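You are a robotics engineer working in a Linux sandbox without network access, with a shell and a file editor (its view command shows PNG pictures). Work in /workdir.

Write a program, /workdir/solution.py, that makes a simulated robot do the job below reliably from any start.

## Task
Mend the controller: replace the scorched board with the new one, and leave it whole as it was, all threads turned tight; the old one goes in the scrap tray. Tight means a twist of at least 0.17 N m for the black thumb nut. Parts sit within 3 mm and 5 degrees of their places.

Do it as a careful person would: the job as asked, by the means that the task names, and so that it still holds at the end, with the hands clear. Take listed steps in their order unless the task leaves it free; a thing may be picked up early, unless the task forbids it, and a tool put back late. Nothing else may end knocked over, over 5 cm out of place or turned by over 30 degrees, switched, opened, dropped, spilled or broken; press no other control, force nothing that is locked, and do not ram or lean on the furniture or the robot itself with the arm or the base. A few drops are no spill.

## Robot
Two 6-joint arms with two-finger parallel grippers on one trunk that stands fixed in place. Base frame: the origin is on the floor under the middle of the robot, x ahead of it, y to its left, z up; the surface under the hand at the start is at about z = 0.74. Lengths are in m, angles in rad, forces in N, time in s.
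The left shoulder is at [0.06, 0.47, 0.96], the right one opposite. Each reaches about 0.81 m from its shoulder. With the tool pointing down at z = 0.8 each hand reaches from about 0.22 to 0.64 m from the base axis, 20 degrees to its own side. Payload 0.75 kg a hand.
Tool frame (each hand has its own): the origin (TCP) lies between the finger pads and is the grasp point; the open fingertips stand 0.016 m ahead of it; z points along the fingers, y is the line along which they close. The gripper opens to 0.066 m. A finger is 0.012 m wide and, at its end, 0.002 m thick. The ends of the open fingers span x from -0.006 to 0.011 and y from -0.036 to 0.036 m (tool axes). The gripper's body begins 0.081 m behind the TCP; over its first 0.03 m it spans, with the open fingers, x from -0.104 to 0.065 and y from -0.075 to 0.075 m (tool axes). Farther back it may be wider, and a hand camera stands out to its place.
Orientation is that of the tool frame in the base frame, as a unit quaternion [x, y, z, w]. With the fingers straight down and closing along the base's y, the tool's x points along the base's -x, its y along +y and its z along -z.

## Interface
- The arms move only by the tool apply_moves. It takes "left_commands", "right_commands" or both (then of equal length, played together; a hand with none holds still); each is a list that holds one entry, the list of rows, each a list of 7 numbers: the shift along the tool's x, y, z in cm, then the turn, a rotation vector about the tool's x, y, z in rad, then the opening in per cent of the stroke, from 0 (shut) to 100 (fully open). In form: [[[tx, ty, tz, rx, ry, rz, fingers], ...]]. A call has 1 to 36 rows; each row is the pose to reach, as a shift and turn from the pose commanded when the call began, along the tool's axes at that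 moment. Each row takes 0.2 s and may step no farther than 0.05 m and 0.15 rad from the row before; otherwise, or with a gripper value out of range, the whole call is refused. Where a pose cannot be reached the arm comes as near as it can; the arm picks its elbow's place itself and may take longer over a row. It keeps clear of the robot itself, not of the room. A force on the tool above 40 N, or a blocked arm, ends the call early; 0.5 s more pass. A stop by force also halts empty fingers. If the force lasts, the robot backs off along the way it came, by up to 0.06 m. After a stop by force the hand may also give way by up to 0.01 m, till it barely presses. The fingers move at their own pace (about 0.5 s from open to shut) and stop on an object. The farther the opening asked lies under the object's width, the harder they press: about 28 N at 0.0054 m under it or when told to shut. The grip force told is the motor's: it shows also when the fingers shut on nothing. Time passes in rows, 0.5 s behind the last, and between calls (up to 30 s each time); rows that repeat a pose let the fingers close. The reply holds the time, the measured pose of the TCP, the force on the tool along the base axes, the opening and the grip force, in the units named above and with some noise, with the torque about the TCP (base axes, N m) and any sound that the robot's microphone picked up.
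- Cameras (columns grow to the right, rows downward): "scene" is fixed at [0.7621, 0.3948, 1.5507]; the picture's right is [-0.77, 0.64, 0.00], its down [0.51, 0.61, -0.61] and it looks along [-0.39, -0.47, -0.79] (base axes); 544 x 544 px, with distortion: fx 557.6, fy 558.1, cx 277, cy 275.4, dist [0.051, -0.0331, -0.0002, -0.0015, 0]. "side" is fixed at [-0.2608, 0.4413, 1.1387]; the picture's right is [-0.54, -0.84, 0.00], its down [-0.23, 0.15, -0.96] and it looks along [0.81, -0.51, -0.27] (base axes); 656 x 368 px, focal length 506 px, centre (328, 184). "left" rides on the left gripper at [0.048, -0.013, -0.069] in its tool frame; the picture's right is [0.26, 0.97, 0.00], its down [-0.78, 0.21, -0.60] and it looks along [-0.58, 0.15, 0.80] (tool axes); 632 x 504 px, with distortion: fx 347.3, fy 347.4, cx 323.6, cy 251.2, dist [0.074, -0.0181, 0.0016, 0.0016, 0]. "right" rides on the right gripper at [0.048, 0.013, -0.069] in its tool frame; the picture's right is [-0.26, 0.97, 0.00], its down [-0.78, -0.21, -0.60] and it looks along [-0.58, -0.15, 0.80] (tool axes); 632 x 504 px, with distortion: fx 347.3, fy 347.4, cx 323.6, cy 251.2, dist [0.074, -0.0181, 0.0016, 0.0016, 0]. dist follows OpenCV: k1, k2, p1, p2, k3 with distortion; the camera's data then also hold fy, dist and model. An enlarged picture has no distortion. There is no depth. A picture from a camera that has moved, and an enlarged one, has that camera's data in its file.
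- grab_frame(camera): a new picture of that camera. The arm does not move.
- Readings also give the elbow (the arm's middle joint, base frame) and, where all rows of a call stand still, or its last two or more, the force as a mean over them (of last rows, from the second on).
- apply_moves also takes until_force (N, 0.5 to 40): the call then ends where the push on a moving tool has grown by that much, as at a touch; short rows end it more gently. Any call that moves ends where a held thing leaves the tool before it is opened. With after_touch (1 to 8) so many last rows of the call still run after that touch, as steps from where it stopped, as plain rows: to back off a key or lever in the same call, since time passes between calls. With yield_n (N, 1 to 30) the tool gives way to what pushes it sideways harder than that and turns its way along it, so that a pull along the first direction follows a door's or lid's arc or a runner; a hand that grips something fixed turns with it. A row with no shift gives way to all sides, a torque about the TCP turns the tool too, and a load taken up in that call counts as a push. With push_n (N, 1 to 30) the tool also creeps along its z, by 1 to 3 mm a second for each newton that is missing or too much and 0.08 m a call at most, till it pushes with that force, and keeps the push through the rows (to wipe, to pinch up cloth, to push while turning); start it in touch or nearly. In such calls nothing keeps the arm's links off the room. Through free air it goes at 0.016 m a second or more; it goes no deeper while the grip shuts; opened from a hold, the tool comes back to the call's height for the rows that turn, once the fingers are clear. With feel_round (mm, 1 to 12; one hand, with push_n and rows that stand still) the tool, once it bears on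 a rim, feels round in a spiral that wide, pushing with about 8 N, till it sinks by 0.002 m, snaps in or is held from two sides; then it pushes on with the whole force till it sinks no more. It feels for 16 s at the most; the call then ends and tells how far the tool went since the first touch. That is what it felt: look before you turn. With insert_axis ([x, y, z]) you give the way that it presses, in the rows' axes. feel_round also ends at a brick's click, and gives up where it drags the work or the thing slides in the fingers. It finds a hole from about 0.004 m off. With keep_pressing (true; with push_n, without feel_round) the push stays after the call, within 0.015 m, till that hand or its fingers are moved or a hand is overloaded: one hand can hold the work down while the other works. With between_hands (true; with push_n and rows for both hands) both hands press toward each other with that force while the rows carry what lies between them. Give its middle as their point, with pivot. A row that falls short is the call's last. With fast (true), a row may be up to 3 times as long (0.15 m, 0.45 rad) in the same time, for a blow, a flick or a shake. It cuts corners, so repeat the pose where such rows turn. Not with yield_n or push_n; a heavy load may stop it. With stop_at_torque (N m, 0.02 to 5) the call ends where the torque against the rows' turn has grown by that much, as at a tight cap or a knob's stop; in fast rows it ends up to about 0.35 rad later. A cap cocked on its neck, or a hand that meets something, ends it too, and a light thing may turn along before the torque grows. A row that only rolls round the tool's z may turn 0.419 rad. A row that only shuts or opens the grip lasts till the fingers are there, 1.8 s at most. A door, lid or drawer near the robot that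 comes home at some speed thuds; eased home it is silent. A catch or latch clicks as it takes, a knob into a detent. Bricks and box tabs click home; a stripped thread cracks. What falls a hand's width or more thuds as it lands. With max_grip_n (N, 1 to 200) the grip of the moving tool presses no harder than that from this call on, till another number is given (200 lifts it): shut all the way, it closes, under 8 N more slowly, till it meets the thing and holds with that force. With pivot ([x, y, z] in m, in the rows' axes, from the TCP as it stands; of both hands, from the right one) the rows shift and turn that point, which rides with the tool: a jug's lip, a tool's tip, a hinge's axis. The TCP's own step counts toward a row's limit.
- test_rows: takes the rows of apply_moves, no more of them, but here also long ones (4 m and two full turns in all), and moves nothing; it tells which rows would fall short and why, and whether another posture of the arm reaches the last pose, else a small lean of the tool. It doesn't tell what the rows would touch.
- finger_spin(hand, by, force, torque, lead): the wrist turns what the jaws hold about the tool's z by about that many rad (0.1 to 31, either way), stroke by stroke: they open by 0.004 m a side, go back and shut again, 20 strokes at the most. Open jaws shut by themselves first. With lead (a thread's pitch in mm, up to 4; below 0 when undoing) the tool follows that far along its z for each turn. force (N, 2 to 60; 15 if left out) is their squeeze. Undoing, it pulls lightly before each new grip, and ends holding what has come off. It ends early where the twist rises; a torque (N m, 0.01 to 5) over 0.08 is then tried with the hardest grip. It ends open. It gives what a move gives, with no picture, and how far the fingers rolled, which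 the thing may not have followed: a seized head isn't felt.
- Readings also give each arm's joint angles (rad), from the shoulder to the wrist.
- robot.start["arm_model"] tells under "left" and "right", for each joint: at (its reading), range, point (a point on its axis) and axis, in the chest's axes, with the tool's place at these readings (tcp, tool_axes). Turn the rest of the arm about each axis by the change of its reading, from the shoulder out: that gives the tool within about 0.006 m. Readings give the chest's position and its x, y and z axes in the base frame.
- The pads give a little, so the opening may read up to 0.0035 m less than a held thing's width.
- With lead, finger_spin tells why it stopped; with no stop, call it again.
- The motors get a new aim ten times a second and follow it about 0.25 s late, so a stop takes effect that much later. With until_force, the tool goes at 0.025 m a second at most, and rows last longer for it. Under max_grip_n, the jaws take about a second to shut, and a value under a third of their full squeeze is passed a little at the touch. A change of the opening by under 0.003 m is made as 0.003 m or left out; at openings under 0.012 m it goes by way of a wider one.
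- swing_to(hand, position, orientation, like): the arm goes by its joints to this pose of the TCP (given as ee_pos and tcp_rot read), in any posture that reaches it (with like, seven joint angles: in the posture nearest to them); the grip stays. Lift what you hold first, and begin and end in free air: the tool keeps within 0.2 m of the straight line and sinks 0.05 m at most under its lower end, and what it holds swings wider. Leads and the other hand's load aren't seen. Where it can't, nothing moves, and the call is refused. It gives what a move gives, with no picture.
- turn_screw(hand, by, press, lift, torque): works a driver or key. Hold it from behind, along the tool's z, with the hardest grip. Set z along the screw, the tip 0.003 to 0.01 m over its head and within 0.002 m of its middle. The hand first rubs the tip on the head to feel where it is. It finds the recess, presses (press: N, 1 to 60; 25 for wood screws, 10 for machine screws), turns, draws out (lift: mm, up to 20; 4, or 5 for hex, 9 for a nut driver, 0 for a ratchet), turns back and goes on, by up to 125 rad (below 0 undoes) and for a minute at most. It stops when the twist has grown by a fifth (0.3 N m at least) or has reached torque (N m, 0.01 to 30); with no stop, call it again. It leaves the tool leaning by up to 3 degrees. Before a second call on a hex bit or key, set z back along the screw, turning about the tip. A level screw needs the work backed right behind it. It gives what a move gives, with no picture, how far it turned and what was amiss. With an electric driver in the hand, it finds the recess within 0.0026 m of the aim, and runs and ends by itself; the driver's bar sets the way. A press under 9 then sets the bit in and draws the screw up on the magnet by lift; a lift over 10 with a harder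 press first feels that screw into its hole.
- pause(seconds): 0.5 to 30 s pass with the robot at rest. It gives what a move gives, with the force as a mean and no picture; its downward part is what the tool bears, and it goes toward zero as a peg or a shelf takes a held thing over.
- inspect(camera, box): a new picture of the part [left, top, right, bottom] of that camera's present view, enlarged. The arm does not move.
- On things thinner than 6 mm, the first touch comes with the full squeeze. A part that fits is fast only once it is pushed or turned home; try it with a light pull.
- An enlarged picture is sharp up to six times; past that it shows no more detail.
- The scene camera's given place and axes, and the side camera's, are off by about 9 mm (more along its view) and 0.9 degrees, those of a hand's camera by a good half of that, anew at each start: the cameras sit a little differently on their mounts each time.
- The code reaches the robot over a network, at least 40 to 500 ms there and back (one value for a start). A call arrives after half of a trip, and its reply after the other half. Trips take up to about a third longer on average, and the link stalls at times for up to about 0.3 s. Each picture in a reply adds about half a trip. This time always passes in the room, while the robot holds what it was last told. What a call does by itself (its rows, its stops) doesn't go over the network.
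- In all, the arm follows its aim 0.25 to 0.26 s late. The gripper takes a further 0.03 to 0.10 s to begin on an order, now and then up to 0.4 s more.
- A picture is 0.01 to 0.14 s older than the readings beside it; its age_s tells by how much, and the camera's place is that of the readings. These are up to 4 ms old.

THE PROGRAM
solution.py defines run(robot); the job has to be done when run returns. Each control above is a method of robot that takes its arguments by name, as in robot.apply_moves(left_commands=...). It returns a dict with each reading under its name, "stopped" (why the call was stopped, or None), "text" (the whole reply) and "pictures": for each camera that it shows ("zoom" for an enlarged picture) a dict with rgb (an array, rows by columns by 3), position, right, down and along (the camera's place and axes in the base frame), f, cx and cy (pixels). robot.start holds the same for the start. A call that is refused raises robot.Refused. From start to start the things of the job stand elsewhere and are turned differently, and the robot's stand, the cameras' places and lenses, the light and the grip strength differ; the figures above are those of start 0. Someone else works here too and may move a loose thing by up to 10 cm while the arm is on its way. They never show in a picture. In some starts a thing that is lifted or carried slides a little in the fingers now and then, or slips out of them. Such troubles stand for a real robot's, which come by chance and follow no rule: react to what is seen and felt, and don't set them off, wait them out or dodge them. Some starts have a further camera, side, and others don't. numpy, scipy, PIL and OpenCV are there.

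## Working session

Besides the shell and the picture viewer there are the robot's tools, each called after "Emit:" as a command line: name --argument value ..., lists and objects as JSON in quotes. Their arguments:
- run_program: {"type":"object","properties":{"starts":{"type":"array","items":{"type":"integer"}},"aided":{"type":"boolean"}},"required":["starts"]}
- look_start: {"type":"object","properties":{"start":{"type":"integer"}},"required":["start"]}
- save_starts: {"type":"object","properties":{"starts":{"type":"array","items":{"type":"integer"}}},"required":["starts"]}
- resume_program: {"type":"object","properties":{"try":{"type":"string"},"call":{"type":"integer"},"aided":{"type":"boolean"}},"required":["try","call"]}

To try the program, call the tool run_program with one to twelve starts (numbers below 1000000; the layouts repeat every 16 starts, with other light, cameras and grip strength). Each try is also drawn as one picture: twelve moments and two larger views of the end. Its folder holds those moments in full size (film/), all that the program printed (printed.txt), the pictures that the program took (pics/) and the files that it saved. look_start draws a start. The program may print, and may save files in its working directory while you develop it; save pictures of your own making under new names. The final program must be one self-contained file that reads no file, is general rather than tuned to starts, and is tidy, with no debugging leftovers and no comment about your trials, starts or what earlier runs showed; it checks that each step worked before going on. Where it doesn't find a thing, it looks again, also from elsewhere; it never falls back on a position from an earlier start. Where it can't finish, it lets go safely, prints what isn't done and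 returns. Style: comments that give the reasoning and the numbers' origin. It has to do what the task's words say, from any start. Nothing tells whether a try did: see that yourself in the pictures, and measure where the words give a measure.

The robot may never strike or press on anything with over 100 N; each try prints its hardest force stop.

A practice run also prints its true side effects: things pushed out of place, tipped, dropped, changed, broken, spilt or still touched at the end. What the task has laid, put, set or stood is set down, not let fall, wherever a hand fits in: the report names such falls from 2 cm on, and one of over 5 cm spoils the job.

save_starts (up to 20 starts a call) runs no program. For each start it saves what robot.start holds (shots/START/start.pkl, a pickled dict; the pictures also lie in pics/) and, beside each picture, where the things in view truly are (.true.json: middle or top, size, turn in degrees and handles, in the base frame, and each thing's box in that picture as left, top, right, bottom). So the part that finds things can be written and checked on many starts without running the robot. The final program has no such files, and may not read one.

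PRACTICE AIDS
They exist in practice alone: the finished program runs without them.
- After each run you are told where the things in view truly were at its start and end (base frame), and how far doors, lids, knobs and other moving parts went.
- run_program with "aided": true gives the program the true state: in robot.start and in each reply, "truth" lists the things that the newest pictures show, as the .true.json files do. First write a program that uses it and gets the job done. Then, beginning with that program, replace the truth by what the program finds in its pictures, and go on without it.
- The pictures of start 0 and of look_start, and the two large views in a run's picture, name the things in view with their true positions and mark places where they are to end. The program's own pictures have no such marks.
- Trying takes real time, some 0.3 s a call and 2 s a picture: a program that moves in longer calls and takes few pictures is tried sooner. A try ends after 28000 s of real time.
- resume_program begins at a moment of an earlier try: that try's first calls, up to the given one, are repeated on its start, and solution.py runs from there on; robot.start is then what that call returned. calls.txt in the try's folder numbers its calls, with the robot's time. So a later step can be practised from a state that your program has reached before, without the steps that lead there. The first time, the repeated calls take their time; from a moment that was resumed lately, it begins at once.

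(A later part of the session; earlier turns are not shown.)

```bash
cd /workdir && cat src/e_world.py src/f_cell.py
```

```text
# ---------------------------------------------------------------------------
# Knowing: one Kalman filter for the arms' errors and the places of the things.
# ---------------------------------------------------------------------------

class Estimate:
    """Named blocks of unknowns with a joint covariance.

    A thing that stands on the bench has x, y and yaw. Seeing it gives six numbers, so the
    other three, and every further look, go to correct the arm that carries the camera.
    """

    def __init__(self):
        self.value, self.doubt, self.slots = np.zeros(0), np.zeros((0, 0)), {}

    def set(self, name, value, spread):
        if name not in self.slots:
            self.slots[name] = np.arange(len(value)) + len(self.value)
            self.value = np.r_[self.value, value]
            self.doubt = np.pad(self.doubt, (0, len(value)))
        slots = self.slots[name]
        self.value[slots] = value
        self.doubt[slots], self.doubt[:, slots] = 0, 0
        self.loosen(name, spread)

    def loosen(self, name, spread):
        self.doubt[self.slots[name], self.slots[name]] += np.square(spread)

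    def __getitem__(self, name):
        return self.value[self.slots[name]]

    def __contains__(self, name):
        return name in self.slots

    def linearise(self, names, model):
        """A modelled pose, and its rates (in its own axes) over all unknowns."""
        expected = model(*(self[name] for name in names))
        rates = np.zeros((6, len(self.value)))
        for slot in np.concatenate([self.slots[name] for name in names]):
            nudged = self.value.copy()
            nudged[slot] += 1e-5
            rates[:, slot] = to_twist(inv(expected) @ model(*(nudged[self.slots[n]] for n in names))) / 1e-5
        return expected, rates

    def expect(self, names, model):
        expected, rates = self.linearise(names, model)
        return expected, rates @ self.doubt @ rates.T

    def update(self, names, model, seen, noise):
        """Takes in a measured pose; repeated, since the first guess may be degrees off."""
        before = self.value.copy()
        for _ in range(3):
            expected, rates = self.linearise(names, model)
            gain = self.doubt @ rates.T @ np.linalg.inv(rates @ self.doubt @ rates.T + noise)
            self.value = before + gain @ (to_twist(inv(expected) @ seen) + rates @ (self.value - before))
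        self.doubt = self.doubt - gain @ rates @ self.doubt
        self.doubt = (self.doubt + self.doubt.T) / 2



def on_bench(place):
    x, y, yaw = place
    return flat(x, y, BENCH, yaw)


class Thing:
    """A loose thing: its model, the colours to find it by, and its place on the bench."""

    def __init__(self, name, estimate, shape, marks, size, least, roughness=1.0):
        self.name, self.estimate = name, estimate
        self.shape, self.marks = shape, marks
        self.size = np.array(size) * MM     # half length, half width, height
        self.least = least                  # edge points that a search has to confirm
        self.roughness = roughness          # how much worse than usual its model is
        self.weight = 0.0                   # N; left out where the arm doesn't notice it
        self.stands = False
        self.lost = False                   # it fell, or wasn't seen where it should be

    @property
    def pose(self):
        return on_bench(self.estimate[self.name])

    def put(self, at, doubt):
        self.estimate.set(self.name, [at[0, 3], at[1, 3], yaw_of(at)], [doubt, doubt, 8 * doubt])
        self.stands = True

    def stirred(self, by):
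        self.estimate.loosen(self.name, [by, by, 10 * by])

    def block(self, margin=0.0):
        x, y, top = self.size + margin
        return np.array([(-x, -y, 0), (x, y, top)])


def block_points(low, high, step=0.02):
    """Points on the faces of a block."""
    axes = [np.linspace(a, b, int((b - a) / step) + 2) for a, b in zip(low, high)]
    grid = np.stack(np.meshgrid(*axes), -1).reshape(-1, 3)
    return grid[np.any((grid == low) | (grid == high), axis=1)]


class Hand(Arm):
    """An arm with its camera, and what it holds."""

    def __init__(self, robot, name, estimate):
        super().__init__(robot, name, estimate)
        # The joints are degrees off, but so that the fingertips are only "some millimetres" off.
        estimate.set(name, np.zeros(9), np.r_[np.array([1.6, 1.6, 1.6, 2.8, 2.8, 2.2]) * DEG, [3 * MM] * 3])
        usual = hand_down((0.38, 0.1 * self.side, BENCH + 0.12))
        angles = self.angles_for(usual)
        estimate.update([name], lambda error: self.pose_at(angles, error), usual, spread((0.006, 0.006, 0.004), 1))
        self.mount = inv(self.read) @ Picture(robot.start["pictures"][name]).told
        self.eye = inv(self.mount)          # the tool's pose in the camera
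        self.last_look, self.knows_fingers = self.angles, False
        self.hold(None, None)
        # Rail, small camera, large camera, motor and wrist, in mm and the tool's axes.
        camera = -13 * self.side
        self.body = np.vstack([block_points(*block) for block in MM * np.array([
            [(-34, -75, -110), (34, 75, -81)], [(34, camera - 14, -92), (68, camera + 14, -60)],
            [(-116, -33, -160), (-45, 33, -92)], [(-45, -28, -150), (28, 28, -110)],
            [(-28, -28, -215), (28, 28, -150)]])])

    def hold(self, thing, grasp):
        """Notes what the fingers have taken, and its pose in the tool."""
        self.held, self.grasp, self.first_grasp = thing, grasp, grasp
        self.load = thing.weight if thing else 0.0
        if thing:
            thing.stands = False

    def finger_points(self, opening):
        half = opening / 2 / MM
        return np.vstack([block_points(*block) for block in MM * np.array([
            [(-8, -half - 9, -4), (13, half + 9, 16)], [(-17, -half - 21, -29), (18, half + 21, -4)],
            [(-24, -half - 27, -81), (24, half + 27, -29)]])])

    def photo(self):
        """A picture, with the readings it was taken at and the solids that block its view."""
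        picture = Picture(self.robot.grab_frame(camera=self.name)["pictures"][self.name])
        for _ in range(2):
            self.angles = self.refined(self.angles, picture.told @ inv(self.mount))
        picture.hand, picture.angles = self, self.angles
        picture.fingers = Shape().join(finger_shape(self.width), self.eye).solids
        # The arm's errors change with its posture, so what is known of them fades as it moves.
        way = min(np.abs(self.angles - self.last_look).max(), 1.5)
        self.estimate.loosen(self.name, np.r_[[(0.02 + 0.1 * way) * DEG] * 6, [(0.2 + 0.5 * way) * MM] * 3])
        self.last_look = self.angles
        return picture

    def find_fingers(self):
        """The camera sits some millimetres off its told place; the fingers' outline shows where."""
        picture = self.photo()
        shape, told, fits = finger_shape(self.width), inv(self.mount), []
        shape.solids = []
        for nearer in np.arange(-18, 19, 3) * MM:
            guess = pose(EZ * nearer) @ told
            shift = Trace(picture, shape, guess).slide(60, 3)[1] / picture.f * 0.085
            fits.append(Fit(picture, shape, told, spread(0.01, 0.005), begin=pose((*shift, 0)) @ guess,
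                            reach=10))
        best = max(fits, key=lambda fit: fit.merit)
        if best.share > 0.8:
            self.eye = best.seen
        return best.share > 0.8

    def camera(self, angles, error=None):
        return self.pose_at(angles, error) @ inv(self.eye)

    def check_grasp(self, picture=None):
        """Measures how the held thing lies in the fingers, where it may have slid."""
        picture = picture or self.photo()
        # Flat jaws fix a thing across them; along them it may shift and swivel.
        to_thing = inv(self.first_grasp)
        turn = np.kron(np.eye(2), to_thing[:3, :3])
        turn[:3, 3:] = np.cross(to_thing[:3, 3], to_thing[:3, :3].T).T
        doubt = turn @ spread(np.array([2.5, 0.7, 2.5]) * MM, np.array([0.015, 0.06, 0.015])) @ turn.T
        shape = self.held.shape
        fit = Fit(picture, shape, self.eye @ self.first_grasp, doubt, picture.fingers, begin=self.eye @ self.grasp)
        if fit.share < 0.7:
            guesses = [self.eye @ pose((0, 0, 0.01 + slid), rot(EY * swivel)) @ pose((0, 0, -0.01)) @ self.grasp
                       for slid in (-0.003, 0, 0.003, 0.006) for swivel in np.arange(-20, 21, 5) * DEG]
            other = seek(picture, shape, guesses, 0.006, doubt, picture.fingers)
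            fit = other if other and other.merit > fit.merit else fit
        print('  grasp', self.held.name, '%.2f/%d' % (fit.share, fit.count), tw(inv(self.eye) @ fit.seen @ inv(self.first_grasp)), 'w', self.width); shot(picture, fit, 'grasp')  #dbg
        if fit.share < 0.45:
            raise Upset(f"the {self.held.name} isn't seen in the fingers")
        self.grasp = inv(self.eye) @ fit.seen


STAND_FRONT = 0.185     # the robot's own stand overhangs the bench up to here


class Chart:
    """Which part of the bench is bare, and how high things stand on the rest."""

    CELL = 0.004
    X, Y = np.arange(0.0, 0.9, CELL), np.arange(-0.7, 0.7, CELL)

    def __init__(self):
        x, y = np.meshgrid(self.X, self.Y, indexing="ij")
        self.places = np.dstack([x, y, np.full(x.shape, BENCH)])
        self.plain, self.rough = np.zeros(x.shape, bool), np.zeros(x.shape, bool)
        self.bare, self.unknown = np.zeros(x.shape, bool), np.full(x.shape, 0.28, np.float32)

    def cells(self, points):
        index = np.round((points[:, :2] - (self.X[0], self.Y[0])) / self.CELL).astype(int)
        return tuple(np.clip(index, 0, np.array(self.bare.shape) - 1).T)

    def footprint(self, thing, margin, at=None):
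        (x0, y0, _), (x1, y1, _) = thing.block(margin)
        corners = carry(thing.pose if at is None else at, [(x0, y0, 0), (x1, y0, 0), (x1, y1, 0), (x0, y1, 0)])
        outline = np.array(self.cells(corners)[::-1], np.int32).T
        return cv2.fillConvexPoly(np.zeros(self.bare.shape, np.uint8), outline, 1) > 0

    def depth_in(self, area):
        return cv2.distanceTransform(area.astype(np.uint8), cv2.DIST_L2, 5) * self.CELL

    def add(self, picture, things):
        """Notes where a picture shows smooth grey, and where it shows anything else."""
        view = inv(picture.hand.camera(picture.angles))
        known = Shape()
        for thing in things:
            known.solids.append(half_spaces(carry(view @ thing.pose, block_points(*thing.block(0.008), 1))))
        # The fingers are bulkier near the camera than their model, so follow their dark.
        fingers = blind_spots(picture, picture.fingers) > 0.5
        _, blobs = cv2.connectedComponents((fingers | (picture.colours["dark"] > 0.5)).astype(np.uint8))
        blind = cv2.dilate(np.isin(blobs, np.unique(blobs[fingers])).astype(np.uint8), np.ones((13, 13)))
        blind = (blind > 0) | (blind_spots(picture, known.solids) > 0)
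        # Lines, such as the bench's edge, stand out against the grain; soft shadows don't.
        level = np.log(picture.tones[..., 0] + 10)
        lines = np.abs(cv2.GaussianBlur(level, (0, 0), 1.2) - cv2.GaussianBlur(level, (0, 0), 2.5))
        grey = picture.colours["grey"] > 0.5
        odd = ~grey | (lines > max(0.008, 7 * np.median(lines[grey & ~blind])))
        points = carry(view, self.places)
        pixels = picture.project(points)
        shown = picture.holds(pixels, 6) & (points[..., 2] > 0.05) & (np.linalg.norm(points, axis=2) < 0.6)
        shown &= picture.sample(pixels, blind.astype(np.float32)) == 0
        odd = picture.sample(pixels, cv2.dilate(odd.astype(np.float32), np.ones((3, 3)))) > 0.5
        self.plain |= shown & ~odd
        self.rough |= shown & odd
        # The floor and the leaflet are grey too. Bench is only what joins the things' places
        # by a way 3 cm wide, with no line across it.
        feet = np.any([self.footprint(thing, 0.012) for thing in things], axis=0)
        near = np.any([self.footprint(thing, 0.025) for thing in things], axis=0)
        self.plain |= near
        self.rough &= ~feet
        ground = self.plain & ~self.rough
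        _, parts = cv2.connectedComponents((self.depth_in(ground) > 0.015).astype(np.uint8))
        core = np.isin(parts, np.unique(parts[feet])) & (parts > 0)
        # Widening it and narrowing it again fills specks of grain and slivers not seen.
        self.bare = self.depth_in(self.depth_in(~core) < 0.045) > 0.03
        self.bare &= (self.depth_in(~(self.bare & ground)) < 0.009) & (self.places[..., 0] > STAND_FRONT)
        # Whatever else stands there is taken to rise as steeply as the leaflet, and as high.
        self.unknown = np.minimum(2 * self.depth_in(~self.bare), 0.28)

    def heights(self, things):
        result = self.unknown.copy()
        for thing in things:
            area = self.footprint(thing, 0.008)
            result[area] = np.maximum(result[area], thing.size[2])
        return result

    def room(self, heights, points, may_touch=False):
        """How far the lowest of the points is above what lies beneath it."""
        under = heights[self.cells(points)]
        room = points[:, 2] - BENCH - under
        return np.min(room[under > 0] if may_touch else room, initial=1.0)
```

```bash
cd /workdir && cat src/g_hands.py
```

```text
# ---------------------------------------------------------------------------
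# Finding, fetching and setting down.
# ---------------------------------------------------------------------------

AMPLE = 0.03    # more reach or room to spare than this is of no further use
NO_WAY = -0.05  # the worth of a pose with no reach or room to spare lies under this


class Cell:
    """Both hands and the things on the bench."""

    def __init__(self, robot):
        self.robot, self.estimate, self.chart = robot, Estimate(), Chart()
        self.left, self.right = (Hand(robot, name, self.estimate) for name in ("left", "right"))
        self.things = []

    def new_thing(self, name, *model):
        self.things.append(Thing(name, self.estimate, *model))
        return self.things[-1]

    def standing(self, *but):
        return [thing for thing in self.things if thing.stands and thing not in but]

    def screens(self, picture, thing):
        hand, screens = picture.hand, Shape()
        if hand.held:
            screens.join(hand.held.shape, hand.eye @ hand.grasp, edges=False)
        for other in self.standing(thing):
            screens.join(other.shape, inv(hand.camera(picture.angles)) @ other.pose, edges=False)
        return picture.fingers + screens.solids

    def view_of(self, picture, thing):
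        """The unknowns that a thing's pose in a picture's camera depends on, and how."""
        def model(error, place):
            return inv(picture.hand.camera(picture.angles, error)) @ on_bench(place)
        return [picture.hand.name, thing.name], model

    def believe(self, picture, thing, fit):
        """Corrects a thing's place and the arm's errors by a fit."""
        # Fit again with next to no prior, so that the filter doesn't count its own guess twice.
        fit = Fit(picture, thing.shape, fit.seen, spread(0.005, 0.03), self.screens(picture, thing), reach=2)
        # The fit takes its points' errors as independent, but an edge's points share theirs.
        noise = (6 * fit.doubt + spread(0.2 * MM, 0.002)) * thing.roughness ** 2
        expected, doubt = self.estimate.expect(*self.view_of(picture, thing))
        miss = to_twist(inv(expected) @ fit.seen)
        odd = miss @ np.linalg.solve(doubt + noise, miss)
        print('  see', picture.hand.name[0], thing.name, '%.2f/%d' % (fit.share, fit.count), tw(inv(expected) @ fit.seen), 'chi %.0f' % odd); shot(picture, fit, thing.name)  #dbg
        if odd > 22:     # chance gives that once in a thousand looks: the thing has been moved
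            if fit.count < thing.least / 2:
                return None
            self.estimate.loosen(thing.name, [norm(miss[:2]), norm(miss[:2]), abs(miss[5])])
        self.estimate.update(*self.view_of(picture, thing), fit.seen, noise)
        thing.lost = False
        return fit

    def sight(self, picture, thing):
        """Fits a thing near where it is expected. Gives the fit, or None."""
        guess, doubt = self.estimate.expect(*self.view_of(picture, thing))
        doubt = doubt + spread(0.5 * MM, 0.003)
        screens = self.screens(picture, thing)
        for _ in range(2):
            sigma = np.sqrt(np.diag(doubt))
            # A fit finds its way from 3 per cent off in distance and 2 degrees off in yaw.
            guesses = [pose(guess[:3, 3] * farther) @ guess @ flat(0, 0, 0, turn)
                       for farther in ladder(2.5 * sigma[:3].max() / norm(guess[:3, 3]), 0.05)
                       for turn in ladder(2.5 * sigma[5] * (thing.size[0] > 0.02), 0.06)]
            fit = seek(picture, thing.shape, guesses, 3 * sigma[:3].max() + 0.002, doubt, screens)
            if fit and fit.share > 0.55 and fit.count > max(thing.least / 6, 12):
                return fit
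            doubt = doubt + spread(np.array([5, 5, 1]) * MM, np.array([0.005, 0.005, 0.06]))
        print('  MISS', picture.hand.name[0], thing.name, fit and '%.2f/%d' % (fit.share, fit.count)); shot(picture, fit, 'MISS')  #dbg
        return None

    def look(self, picture, thing):
        fit = self.sight(picture, thing)
        return fit and self.believe(picture, thing, fit)

    def search(self, picture, thing, radius):
        """The best fit of a thing within a radius of its last place, or None."""
        camera, last = picture.hand.camera(picture.angles), thing.pose
        places = self.chart.places[::2 if thing.size[0] > 0.02 else 1, ::2].reshape(-1, 3)
        places = places[(np.linalg.norm(places - last[:3, 3], axis=1) < radius) & (places[:, 0] > 0.15)]
        for other in self.standing(thing):
            if not other.lost:
                places = places[~self.chart.footprint(other, 0.004)[self.chart.cells(places)]]
        places = places[picture.holds(picture.project(carry(inv(camera), places)))]
        yaws = yaw_of(last) + np.arange(-90, 90, 10) * DEG
        screens, fits = self.screens(picture, thing), []
        for found in scan(picture, camera, thing.marks, places, yaws, screens) if len(places) else ():
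            guess = inv(camera) @ found
            guesses = [pose(guess[:3, 3] * farther) @ guess @ flat(0, 0, 0, turn)
                       for farther in ladder(0.1, 0.05) for turn in ladder(0.07, 0.07)]
            fits.append(seek(picture, thing.shape, guesses, 0.015, spread(0.012, 0.05), screens, keep=2))
        fits = [fit for fit in fits if fit and fit.share > 0.6 and fit.count > thing.least]
        return max(fits, key=lambda fit: fit.merit, default=None)

    def adopt(self, fit, thing):
        thing.put(fit.picture.hand.camera(fit.picture.angles) @ fit.seen, 0.03)
        return self.believe(fit.picture, thing, fit)

    def spot(self, picture, thing, radius=0.14):
        """Looks for a thing at its place, and else as far round as someone may have moved it."""
        fit = self.look(picture, thing)
        if not fit:
            fit = self.search(picture, thing, radius)
            return fit and self.adopt(fit, thing)
        return fit

    def find(self, hand, thing, distance=0.22):
        """Looks at a thing from above; if it isn't seen, from higher up and from round about."""
        last = thing.pose[:3, 3] + EZ * thing.size[2] / 2
        views = [((0, 0), 0.33), ((-0.07, 0), 0.33), ((0, -0.1), 0.33), ((0, 0.1), 0.33), ((0.08, 0), 0.33)]
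        for number, (shift, distance) in enumerate([((0, 0), distance)] * (not thing.lost) + views):
            self.travel(hand, self.viewpoint(hand, last + (*shift, 0), distance), None if hand.held else STROKE)
            fit = self.spot(hand.photo(), thing, 0.14 + 0.04 * number)
            if fit:
                return fit
        thing.lost = True
        raise Upset(f"the {thing.name} isn't found")

    def viewpoint(self, hand, point, distance):
        """A pose from which the point shows in the upper third of the picture, above the fingers."""
        ahead = carry(inv(hand.eye), unit((0, -0.33, 1)) * distance)
        way = point - hand.chain.shoulder
        poses = [(0.02 * abs(lean) + 0.004 * abs(turn), hand_down(point, heading + turn, lean) @ pose(-ahead))
                 for heading in [np.arctan2(way[1], way[0]) / 2] for lean in (0, 0.25, 0.5)
                 for turn in (0, -0.5, 0.5, -1.1, 1.1)]
        heights = self.chart.heights(self.standing())
        return max(poses, key=lambda item: self.comfort(hand, item[1], heights, STROKE) - item[0])[1]

    def room(self, hand, at, heights, opening):
        """How far a hand at that pose, with what it holds, is above the things and the bench."""
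        tips = hand.finger_points(opening)
        if hand.held:
            tips = np.vstack([tips, carry(hand.grasp, block_points(*hand.held.block()))])
        return min(self.chart.room(heights, carry(at, hand.body)),
                   self.chart.room(heights, carry(at, tips), may_touch=True))

    def comfort(self, hand, at, heights, opening):
        ease = hand.ease(at)
        return ease if ease < 0 else min(ease, self.room(hand, at, heights, opening), AMPLE)

    def choose(self, hand, place, goals, opening, but, heights=None):
        """Of poses (each with a cost, in m) in the frame `place`, the most comfortable one."""
        heights = self.chart.heights(self.standing(*but)) if heights is None else heights
        best, choice = -1.0, goals[0][1]
        for cost, goal in sorted(goals, key=lambda item: item[0]):
            if AMPLE - cost > best:
                worth = self.comfort(hand, place @ goal, heights, opening)
                worth = worth - cost if worth > 0.005 else worth - 0.1
                if worth > best:
                    best, choice = worth, goal
        return best, choice

    def travel(self, hand, target, opening=None, within=0.008):
        """Goes to a pose, and on the way rises as high as it takes to pass over everything."""
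        heights = self.chart.heights(self.standing())
        wide = max(hand.width, opening or 0)
        way = [hand.pose] + [hand.pose_at(angles) for angles in hand.path(target, 0.015)]
        needs = np.array([at[2, 3] + 0.015 - self.room(hand, at, heights, wide) for at in way])
        if np.any(needs > np.array([at[2, 3] for at in way]) + 0.005) and norm(gap(way[0], target)[:2]) > 0.01:
            level = min(needs.max(), BENCH + 0.24)
            for stop in (way[0], target):
                if level > stop[2, 3] + 0.004:
                    hand.move(raised(stop, level - stop[2, 3]), 0.004, tries=2)
        hand.move(target, within, opening)

    def withdraw(self, hand):
        """Takes a hand aside, out of the other one's way."""
        self.travel(hand, hand_down((0.3, 0.34 * hand.side, BENCH + 0.25)), within=0.03)

    def track(self, hand, thing):
        """A look from where the hand is. What it holds is checked in the same picture."""
        picture = hand.photo()
        if hand.held:
            hand.check_grasp(picture)
        fit = self.spot(picture, thing)
        if not fit:
            thing.lost = True
            raise Upset(f"the {thing.name} isn't where it was")
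        return fit

    def close_in(self, hand, thing, goal, stages):
        """Brings what the hand holds over a pose in a thing's frame, or the empty hand up to it
        along its fingers. Each stage is a distance and how near the hand has to be there, going
        by a picture from that very spot."""
        def target(height):
            if hand.held:
                return raised(thing.pose @ goal, height) @ inv(hand.grasp)
            return thing.pose @ goal @ pose(-EZ * height)
        for number, (height, within) in enumerate(stages):
            for _ in range(4):
                hand.move(target(height), within, tries=7)
                fit = self.track(hand, thing)
                miss = hand.miss(target(height))
                print('  stage %.3f miss %.1f' % (height, miss * 1e3), tw(gap(hand.pose, target(height))))  #dbg
                if miss > (0.012 if number else 0.03):
                    raise Upset(f"the {thing.name} has moved")
                if miss < 1.4 * within:
                    break
        return fit

    def reach_for(self, hand, thing, goals, opening, stages):
        """Brings the open hand to the best of some grasps in a thing's frame, and gives it."""
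        worth, goal = self.choose(hand, thing.pose, goals, opening, [thing])
        if worth < NO_WAY:
            raise Upset(f"the {hand.name} hand can't get at the {thing.name}")
        self.travel(hand, thing.pose @ goal @ pose(-EZ * stages[0][0]), opening)
        self.close_in(hand, thing, goal, stages)
        return goal

    def clasp(self, hand, width, force=200):
        """Shuts the fingers on something that they should read that wide."""
        hand.grip(0, force)
        print('  clasp', hand.name[0], hand.width, hand.reply[hand.name + '_grasp_force'])  #dbg
        if not width[0] < hand.width < width[1]:
            raise Upset(f"the {hand.name} hand's grip reads {hand.width / MM:.0f} mm")

    def touch_down(self, hand, place):
        """Lowers the held thing at a place until it is borne: the hand stops short, or is pushed
        by three times what friction reads."""
        for depth in (0.002, 0.006, 0.01, 0.014):
            target, before = raised(place, -depth) @ inv(hand.grasp), hand.pose[2, 3]
            hand.ease_to(target)
            print('  touch', depth, tw(gap(hand.pose, target)), hand.force)  #dbg
            stuck = before - hand.pose[2, 3] < 0.002 < hand.pose[2, 3] - target[2, 3]
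            if hand.force[2] > 9 or (depth > 0.002 and stuck):
                break

    def work_in(self, hand, seat, mouth):
        """Lowers the held thing toward a seat, through a mouth that high above it. The fits
        leave only tenths of a millimetre, so where it bears on the rim it is wiggled."""
        def level(height):
            return raised(seat, height) @ inv(hand.grasp)
        hand.ease_to(level(mouth - 0.009), relax=False)
        for sway in (1.5, 2.2, 3, 4, 0):
            print('  in', tw(inv(seat) @ hand.pose @ hand.grasp), hand.force)  #dbg
            # On a rim the arm's give lets it read up to 3 mm lower than it is.
            if hand.pose[2, 3] < level(mouth - 0.005)[2, 3]:
                return
            if sway:
                hand.wiggle(sway * MM, (0.5 + 0.4 * sway) * DEG, seat)
        raise Upset(f"the {hand.held.name} doesn't go in")

    def let_go(self, hand, opening, rise):
        hand.hold(None, None)
        hand.press(0)
        hand.grip(opening)
        hand.move(hand.pose @ pose(-EZ * rise))

    def set_down(self, hand, place, opening):
        """Stands the held thing on the bench, and makes sure that it stands."""
        thing = hand.held
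        self.travel(hand, raised(place, 0.012) @ inv(hand.grasp))
        hand.check_grasp()
        hand.move(raised(place, 0.007) @ inv(hand.grasp), 0.002)
        self.touch_down(hand, place)
        # Its place is known by the hand, so it shares that arm's errors.
        thing.put(hand.pose @ hand.grasp, 0.03)
        self.estimate.update([hand.name, thing.name], lambda error, at: inv(hand.pose_at(hand.angles, error)) @ on_bench(at),
                             hand.grasp, spread(0.002, 0.04))
        self.let_go(hand, opening, 0.05)
        self.track(hand, thing)
```

```bash
cd /workdir && sed -n 1,345p src/h_job.py
```

```text
# ---------------------------------------------------------------------------
# The job.
# ---------------------------------------------------------------------------

PITCH = 1 * MM      # of the studs' thread
THREAD = (STUD_TOP - PLINTH - HOOD_HEIGHT) * MM     # what stands out of the hood
SWING = 2.8         # rad either way that the wrist may roll, of its 3.05
ROUND_NUT = 0.034   # the fingers' opening round a nut
TRIES = 6           # at each step
# What the fingers read when they are shut on a part: its size, less the give of the pads.
NUT_WIDTH, FAN_WIDTH, POST_WIDTH = (0.017, 0.024), (0.036, 0.043), (0.004, 0.011)
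BOARD_WIDTH, BOARD_THICKNESS = (0.033, 0.049), (0.008, 0.014)


def pinch(point, heading, lean=0.0, flipped=False):
    """The pose that brings the middle of the pads' ends to a point (mm)."""
    return hand_down(np.array(point) * MM, heading, lean * DEG, flipped) @ at_mm(-3, 0, -10)


def fan_grips(foot, across):
    """The fan by two of its sides, with the fingertips 3 mm above the hood."""
    return [(0.004 * abs(np.sin(heading - np.pi / 2)) + 0.0005 * abs(lean),
             pinch((0, 0, foot + HOOD_HEIGHT + 9), heading, lean))
            for heading in np.arange(4) * np.pi / 2 if across or abs(np.sin(heading)) > 0.5
            for lean in (0, -12, 12)]


def nut_grip(heading):
    """The knurled head between the fingertips, with the wrist's roll on its axis."""
    return hand_down((0, 0, 19 * MM), heading)


def nut_grips(nut):
    return [(0.002 * abs(heading), nut_grip(heading - yaw_of(nut.pose))) for heading in np.arange(-5, 7) * np.pi / 6]


def face_grips():
    """A board by its heat sink and its chips, so that its edges are free for the guides."""
    return [(0.003 * (heading < 0) + 0.0005 * abs(lean), pinch((3, 0, BOARD_HEIGHT - 10), heading, lean))
            for heading in (np.pi / 2, -np.pi / 2) for lean in (0, -10, 10, -20, 20)]


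def pull_grips(x):
    """The board at x by its edges, above the guides, with the hand leaning off toward -x."""
    return [(cost, pinch((x, 0, 54), 0, lean, flipped))
            for cost, lean, flipped in ((0, 25, False), (0.006, 35, True), (0.01, 45, True))]


def hold_grips(x):
    """The board or post at x, with the hand leaning off the other way and its bulk outward."""
    return [(cost, pinch((x, 0, 58), np.pi, lean, True)) for cost, lean in ((0, 45), (0.004, 38))]


class Job(Cell):

    def __init__(self, robot):
        super().__init__(robot)
        self.controller = self.new_thing("controller", None, None, (78, 38, 89), 150)
        self.rest = self.new_thing("card rest", rest_shape().join(board_shape(), REST_SEAT), REST_MARKS,
                                   (30, 35, 58), 120, 1.5)
        self.tray = self.new_thing("scrap tray", tray_shape(), TRAY_MARKS, (75, 55, 28), 70, 3)
        self.hood = self.new_thing("hood", loose_hood_shape(), hood_marks(0), (76, 33, 75), 150)
        self.nuts = [self.new_thing(f"{side} nut", nut_shape(), NUT_MARKS, (11, 11, 14), 24, 2)
                     for side in ("left", "right")]
        self.old = self.new_thing("scorched board", board_shape(0), None, (9, 23, 50), 60)
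        self.new = self.new_thing("new board", board_shape(1), None, (9, 23, 50), 60)
        self.controller.weight = 6.5
        self.nuts_on, self.hood_on, self.boards = {0: 0.0, 1: 0.0}, True, {0: 0, 1: 0, 2: 0}
        self.facing, self.slot = np.eye(4), None
        self.overview, self.home, self.workplace = [], None, None
        self.dress()

    def dress(self):
        """Makes the controller's model what the controller now is."""
        if self.hood_on:
            self.controller.shape, self.controller.marks = shut_shape(self.nuts_on), SHUT_MARKS
        else:
            self.controller.shape = Shape().join(open_shape(self.boards), self.facing)
            self.controller.marks = OPEN_MARKS

    def seat(self, slot):
        return self.facing @ BOARD_SEATS[slot]

    # ----- looking round and planning -----

    def survey(self):
        """Between them the views show every part of the bench clear of the fingers. If something
        isn't found, the next round looks from farther ahead and farther out."""
        pictures, further = self.overview, 0.005 * len(self.overview)
        self.left.move(hand_down((0.3, 0.34, BENCH + 0.3)), 0.03, STROKE)
        for hand in (self.right, self.left):
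            for x, y, heading, lean in ((0.36, 0.3, -0.3, -0.4), (0.3, 0.15, -0.3, 0), (0.25, 0.03, 0.3, 0),
                                        (0.3, 0.15, 0.3, -0.4)):
                place = (x + 0.6 * further, (y + further) * hand.side, BENCH + 0.3)
                hand.move(hand_down(place, -heading * hand.side, lean), 0.02, STROKE)
                hand.knows_fingers = hand.knows_fingers or hand.find_fingers()
                pictures.append(hand.photo())
            hand.move(hand_down((0.3, 0.34 * hand.side, BENCH + 0.28)), 0.03)
            if not hand.knows_fingers:
                raise Upset(f"the {hand.name} camera doesn't show its fingers")
        for thing in (self.controller, self.rest, self.tray):
            self.estimate.set(thing.name, (0.4, 0, -np.pi / 2), (1, 1, 1))
            fits = [fit for fit in (self.search(picture, thing, 0.55) for picture in pictures) if fit]
            if not fits:
                raise Upset(f"the {thing.name} isn't found")
            best = max(fits, key=lambda fit: fit.merit)
            self.adopt(best, thing)
            for fit in fits:
                if fit is not best:
                    self.look(fit.picture, thing)
        for picture in pictures:
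            self.chart.add(picture, self.standing())

    def carrier(self, place, heights):
        """How well, by which hand and with which grip the controller can be brought to a place."""
        options = []
        for hand in (self.right, self.left):
            for cost, grip in fan_grips(PLINTH, True):
                if min(hand.ease(at @ grip) for at in (self.controller.pose, place)) > 0:
                    worth = min(self.comfort(hand, at @ grip, heights, STROKE) for at in (self.controller.pose, place))
                    swing = abs(hand.angles_for(place @ grip)[5] - hand.angles_for(self.controller.pose @ grip)[5])
                    # Past half a metre out, the shoulder is near its limit with this load.
                    strain = sum(max(hand.overhang(at @ grip) - 0.5, 0) for at in (self.controller.pose, place))
                    options.append((worth - cost - 0.02 * (swing > np.pi) - 0.15 * strain, hand, grip))
        return max(options, key=lambda option: option[0], default=(-1, None, None))

    def needs(self):
        """The work at the controller: each a hand, the poses that would do, and its opening."""
        return ([(self.right, [(0, seat @ nut_grip(np.pi / 2))], ROUND_NUT) for seat in NUT_SEATS]
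                + [(self.left, pull_grips(x), STROKE) for x in (SLOTS[2], SLOTS[0])]
                + [(self.right, hold_grips(x), STROKE) for x in (STUD_X, SLOTS[2])])

    def plan(self):
        """Picks where to work. Both hands have to get at the controller, and each reaches only
        a little past the middle, so it may have to be drawn nearer."""
        here = self.controller.pose
        others = self.standing(self.controller)
        heights = self.chart.heights(others)
        places = [flat(x, y, BENCH, yaw * DEG) for x in np.arange(0.24, 0.5, 0.015)
                  for y in np.arange(-0.15, 0.07, 0.015) for yaw in range(-120, -44, 15)]
        costs = [0.008 + 0.02 * norm(gap(here, at)[:3]) + 0.004 * abs(yaw_of(at) + np.pi / 2) for at in places]
        best, choice = NO_WAY, None
        for cost, place in sorted(zip([0] + costs, [here] + places), key=lambda item: item[0]):
            if cost and heights[self.chart.footprint(self.controller, 0.02, place)].any():
                continue
            worth = AMPLE
            for hand, goals, opening in self.needs():
                if worth - cost > best:
                    worth = min(worth, self.choose(hand, place, goals, opening, (), heights)[0])
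            if cost and worth - cost > best:
                # Carry it low: a way over other things counts against a place.
                way = [pose(here[:3, 3] + share * gap(here, place)[:3], rot(gap(here, place)[3:] * share) @ here[:3, :3])
                       for share in (0.25, 0.5, 0.75)]
                over = max(heights[self.chart.footprint(self.controller, 0.005, at)].max() for at in way)
                worth = min(worth, self.carrier(place, heights)[0] + 0.01) - 0.3 * over
            if worth - cost > best:
                best, choice = worth - cost, place
        if choice is None:
            raise Trouble("there is no room where both hands could work")
        print('plan', best, tw(here), tw(choice))  #dbg
        return choice

    def bring_near(self):
        if self.controller.stands:
            self.workplace = self.plan()
        self.move_controller(self.workplace)

    def move_controller(self, place):
        """Carries it by the fan, a finger's width above the bench."""
        hand = next((hand for hand in (self.right, self.left) if hand.held is self.controller), None)
        if hand is None:
            if norm(gap(self.controller.pose, place) * (1, 1, 1, 0.1, 0.1, 0.1)) < 0.008:
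                return
            _, hand, grip = self.carrier(place, self.chart.heights(self.standing(self.controller)))
            if hand is None:
                raise Trouble("no hand can carry the controller to its place")
            self.withdraw(self.left if hand is self.right else self.right)
            self.reach_for(hand, self.controller, [(0, grip)], STROKE, [(0.06, 0.006), (0.022, 0.002), (0, 0.0012)])
            self.clasp(hand, FAN_WIDTH)
            if self.home is None:
                self.home = self.controller.pose
            hand.hold(self.controller, inv(grip))
            hand.move(raised(hand.pose, 0.014), 0.003)
            hand.check_grasp()
        self.set_down(hand, place, STROKE)
        self.chart.add(self.find(hand, self.controller).picture, self.standing())

    def parking(self, thing, takers):
        """The nearest bare spot for a part that is out of the way of all the work, and where each
        of the takers (a hand and its grips) gets at it."""
        hand, middle = self.right, self.controller.pose
        others = self.standing(thing)
        heights = self.chart.heights(others)
        work = [(worker, middle @ self.choose(worker, middle, goals, opening, [self.controller, thing])[1])
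                for worker, goals, opening in self.needs()[2:]]
        work.append((hand, self.rest.pose @ REST_SEAT @ self.choose(
            hand, self.rest.pose @ REST_SEAT, face_grips(), 0.03, [self.rest, thing])[1]))
        busy = np.vstack([carry(at, np.vstack([worker.body, worker.finger_points(0.03)])) for worker, at in work])
        small = thing is not self.hood
        if small and self.slot is None:
            kept = self.parking(self.hood, [(hand, fan_grips(0, False))])
            heights[self.chart.footprint(self.hood, 0.01, kept)] = 0.01
        spots = [flat(x, y, BENCH, yaw * DEG) for x in np.arange(0.22, 0.6, 0.015) for y in np.arange(-0.5, 0.1, 0.015)
                 for yaw in ((0, -45, 45, -90, 90) if small else (-90, -60, -120, -30, -150, 0))]
        spots.sort(key=lambda at: norm(at[:3, 3] - middle[:3, 3])
                   + 0.03 * abs(wrap(yaw_of(at) - (0 if small else yaw_of(middle)))))
        for margin in (0.04, 0.025, 0.012):
            for spot in spots:
                if heights[self.chart.cells(spot[None, :3, 3])] or heights[self.chart.footprint(thing, margin, spot)].any():
                    continue
                low, high = thing.block(margin / 2)
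                inside = carry(inv(spot), busy)
                if not np.all((inside > low) & (inside < high), axis=1).any() and all(
                        self.choose(taker, raised(spot, rise), grips, STROKE, (), heights)[0] > margin / 2
                        for taker, grips in takers for rise in (0, 0.1)):
                    return spot
        raise Trouble(f"there is no bare spot for the {thing.name}")

    def park(self, hand, opening, *takers):
        self.set_down(hand, self.parking(hand.held, [(hand, [(0, inv(hand.grasp))]), *takers]), opening)

    def fetch(self, thing, grips, opening, width, force=200):
        """Takes a parked part in the right hand. If it has got out of that one's reach, the
        left one brings it over first."""
        def take(hand):
            grip = self.reach_for(hand, thing, grips, opening, [(0.07, 0.006), (0.02, 0.0015), (0, 0.0008)])
            self.clasp(hand, width, force)
            hand.hold(thing, inv(grip))
            hand.move(raised(hand.pose, 0.02))
            hand.check_grasp()
        if thing.stands and self.choose(self.right, thing.pose, grips, opening, [thing])[0] < NO_WAY:
            self.withdraw(self.right)
            take(self.left)
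        if self.left.held:
            self.park(self.left, opening, (self.right, grips))
        if not self.right.held:
            self.withdraw(self.left)
            take(self.right)

    # ----- taking it apart -----

    def over_nut(self, stud, height):
        """The grip of a nut that high on its stud, with the hand rolled as it is now."""
        heading = yaw_of(inv(self.controller.pose) @ self.right.pose) + np.pi
        return raised(NUT_SEATS[stud], height) @ nut_grip(heading)

    def reach_nut(self, stud):
        self.withdraw(self.left)
        grip = raised(NUT_SEATS[stud], self.nuts_on[stud]) @ nut_grip(np.pi / 2)
        self.reach_for(self.right, self.controller, [(0, grip)], ROUND_NUT, [(0.05, 0.006), (0.02, 0.002)])

    def wind_back(self, stud, to):
        """Lets go of a nut, rolls the wrist back to that angle, and centres on the nut anew."""
        hand = self.right
        hand.roll(to - hand.angles[5], ROUND_NUT)
        self.close_in(hand, self.controller, self.over_nut(stud, self.nuts_on[stud]), [(0, 0.001)])

    def wind(self, stud, to, force, pull=0.0, **options):
        """Turns a nut until the wrist is at that angle; tells whether it got there."""
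        hand, before = self.right, self.right.angles[5]
        if pull:
            self.clasp(hand, NUT_WIDTH, force)
            hand.press(-pull)
        done = hand.roll(to - before, 0, max_grip_n=force, **options)
        print('  wind %.2f M %.2f w %.4f F %.0f' % (hand.angles[5] - before, hand.torque, hand.width, hand.reply['right_grasp_force']), hand.force)  #dbg
        if not NUT_WIDTH[0] < hand.width < NUT_WIDTH[1]:
            raise Upset("the fingers missed the nut")
        self.nuts_on[stud] = np.clip(self.nuts_on[stud] - (hand.angles[5] - before) / (2 * np.pi) * PITCH, 0, THREAD)
        self.dress()
        self.controller.stirred(0.0007)
        return done

    def gauge(self, stud):
        """How high the nut in the fingers is over its seat, or None if it or the hood doesn't
        show. If the nut holds while it is pulled, that end of the controller hangs by it."""
        hand, nut, controller = self.right, self.nuts[stud], self.controller
        picture = hand.photo()
        held = hand.eye @ (hand.grasp if hand.held else inv(nut_grip(0)))
        standing, doubt = self.estimate.expect(*self.view_of(picture, controller))
        found = (inv(standing) @ held)[:3, 3]
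        caught = raised(NUT_SEATS[stud], self.nuts_on.get(stud, THREAD - PITCH))[:3, 3]
        slope = (found - caught)[2] / (caught[0] + np.sign(caught[0]) * controller.size[0])
        hanging = standing @ pose(found, rot(-EY * slope)) @ pose(-caught)
        hood = seek(picture, shut_shape({other: height for other, height in self.nuts_on.items() if other != stud}),
                    [standing, hanging], 0.003, doubt + spread(0.5 * MM, 0.006),
                    picture.fingers + Shape().join(nut.shape, held).solids)
        seat = hood.seen @ NUT_SEATS[stud]
        height = (inv(seat) @ held)[2, 3]
        fit = seek(picture, nut.shape, [seat @ pose(EZ * (height + more)) for more in ladder(0.006, 0.003)],
                   0.006, spread((0.002, 0.002, 0.01), 0.01), picture.fingers)
        print('  gauge %.2f/%d %.2f/%d' % (hood.share, hood.count, fit.share, fit.count), tw(inv(seat) @ fit.seen), 'hand %.1f rise %.1f' % (height * 1e3, (found - caught)[2] * 1e3), tw(inv(standing) @ hood.seen), self.right.force); shot(picture, hood, 'gauge')  #dbg
        return (inv(seat) @ fit.seen)[2, 3] if min(hood.share, fit.share) > 0.5 else None

    def is_free(self, stud):
        """A light pull on the nut in the fingers: does it leave the stud? Going up reads 3 N of
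        friction, and half the controller's weight adds 3 N. That and the picture have to agree."""
        hand = self.right
        held = hand.grasp if hand.held else inv(nut_grip(0))
        start = (raised(self.controller.pose @ NUT_SEATS[stud], THREAD - PITCH) @ inv(held))[2, 3]
        for lift in (0.008, 0.011, 0.012, 0.014):
            hand.ease_to(raised(hand.pose, start + lift - hand.pose[2, 3]), relax=False)
            light, height = hand.force[2] > -4.7, self.gauge(stud)
            free = light if height is None else height > THREAD + 0.002
            if height is not None and free == light:
                break
        if not free:
            hand.ease_to(raised(hand.pose, start - hand.pose[2, 3]))
        self.controller.stirred(0.001)
        return free

    def undo_nut(self, stud):
        hand, nut = self.right, self.nuts[stud]
        if self.nuts_on == {0: 0, 1: 0} and norm(gap(self.controller.pose, self.workplace)[:3]) > 0.025:
            self.bring_near()
        if stud in self.nuts_on:
            self.reach_nut(stud)
            for _ in range(12):
                self.wind_back(stud, SWING)
                # A nut that is pressed down jams at the thread's end, so draw it up toward there.
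                self.wind(stud, -SWING, 15 if self.nuts_on[stud] else 200, 2.0 * (self.nuts_on[stud] > THREAD - 2.5 * PITCH))
                # Never let go of a nut that is off.
                if self.nuts_on[stud] > THREAD - 1.1 * PITCH and self.is_free(stud):
                    break
            else:
                raise Trouble(f"the {nut.name} doesn't come off")
            del self.nuts_on[stud]
            self.dress()
            hand.hold(nut, inv(nut_grip(0)))
            hand.move(raised(hand.pose, 0.015))
            hand.check_grasp()
        if hand.held is nut:
            self.park(hand, ROUND_NUT)

    def lift_hood(self):
        hand = self.right
        if self.hood_on:
            grip = self.reach_for(hand, self.controller, fan_grips(PLINTH, False), STROKE,
                                  [(0.06, 0.006), (0.022, 0.002), (0, 0.0008)])
            self.clasp(hand, FAN_WIDTH)
            hand.hold(self.hood, inv(grip) @ HOOD_SEAT)
            self.hood_on = False
            self.dress()
            # Straight up, until its rim is over the studs.
```

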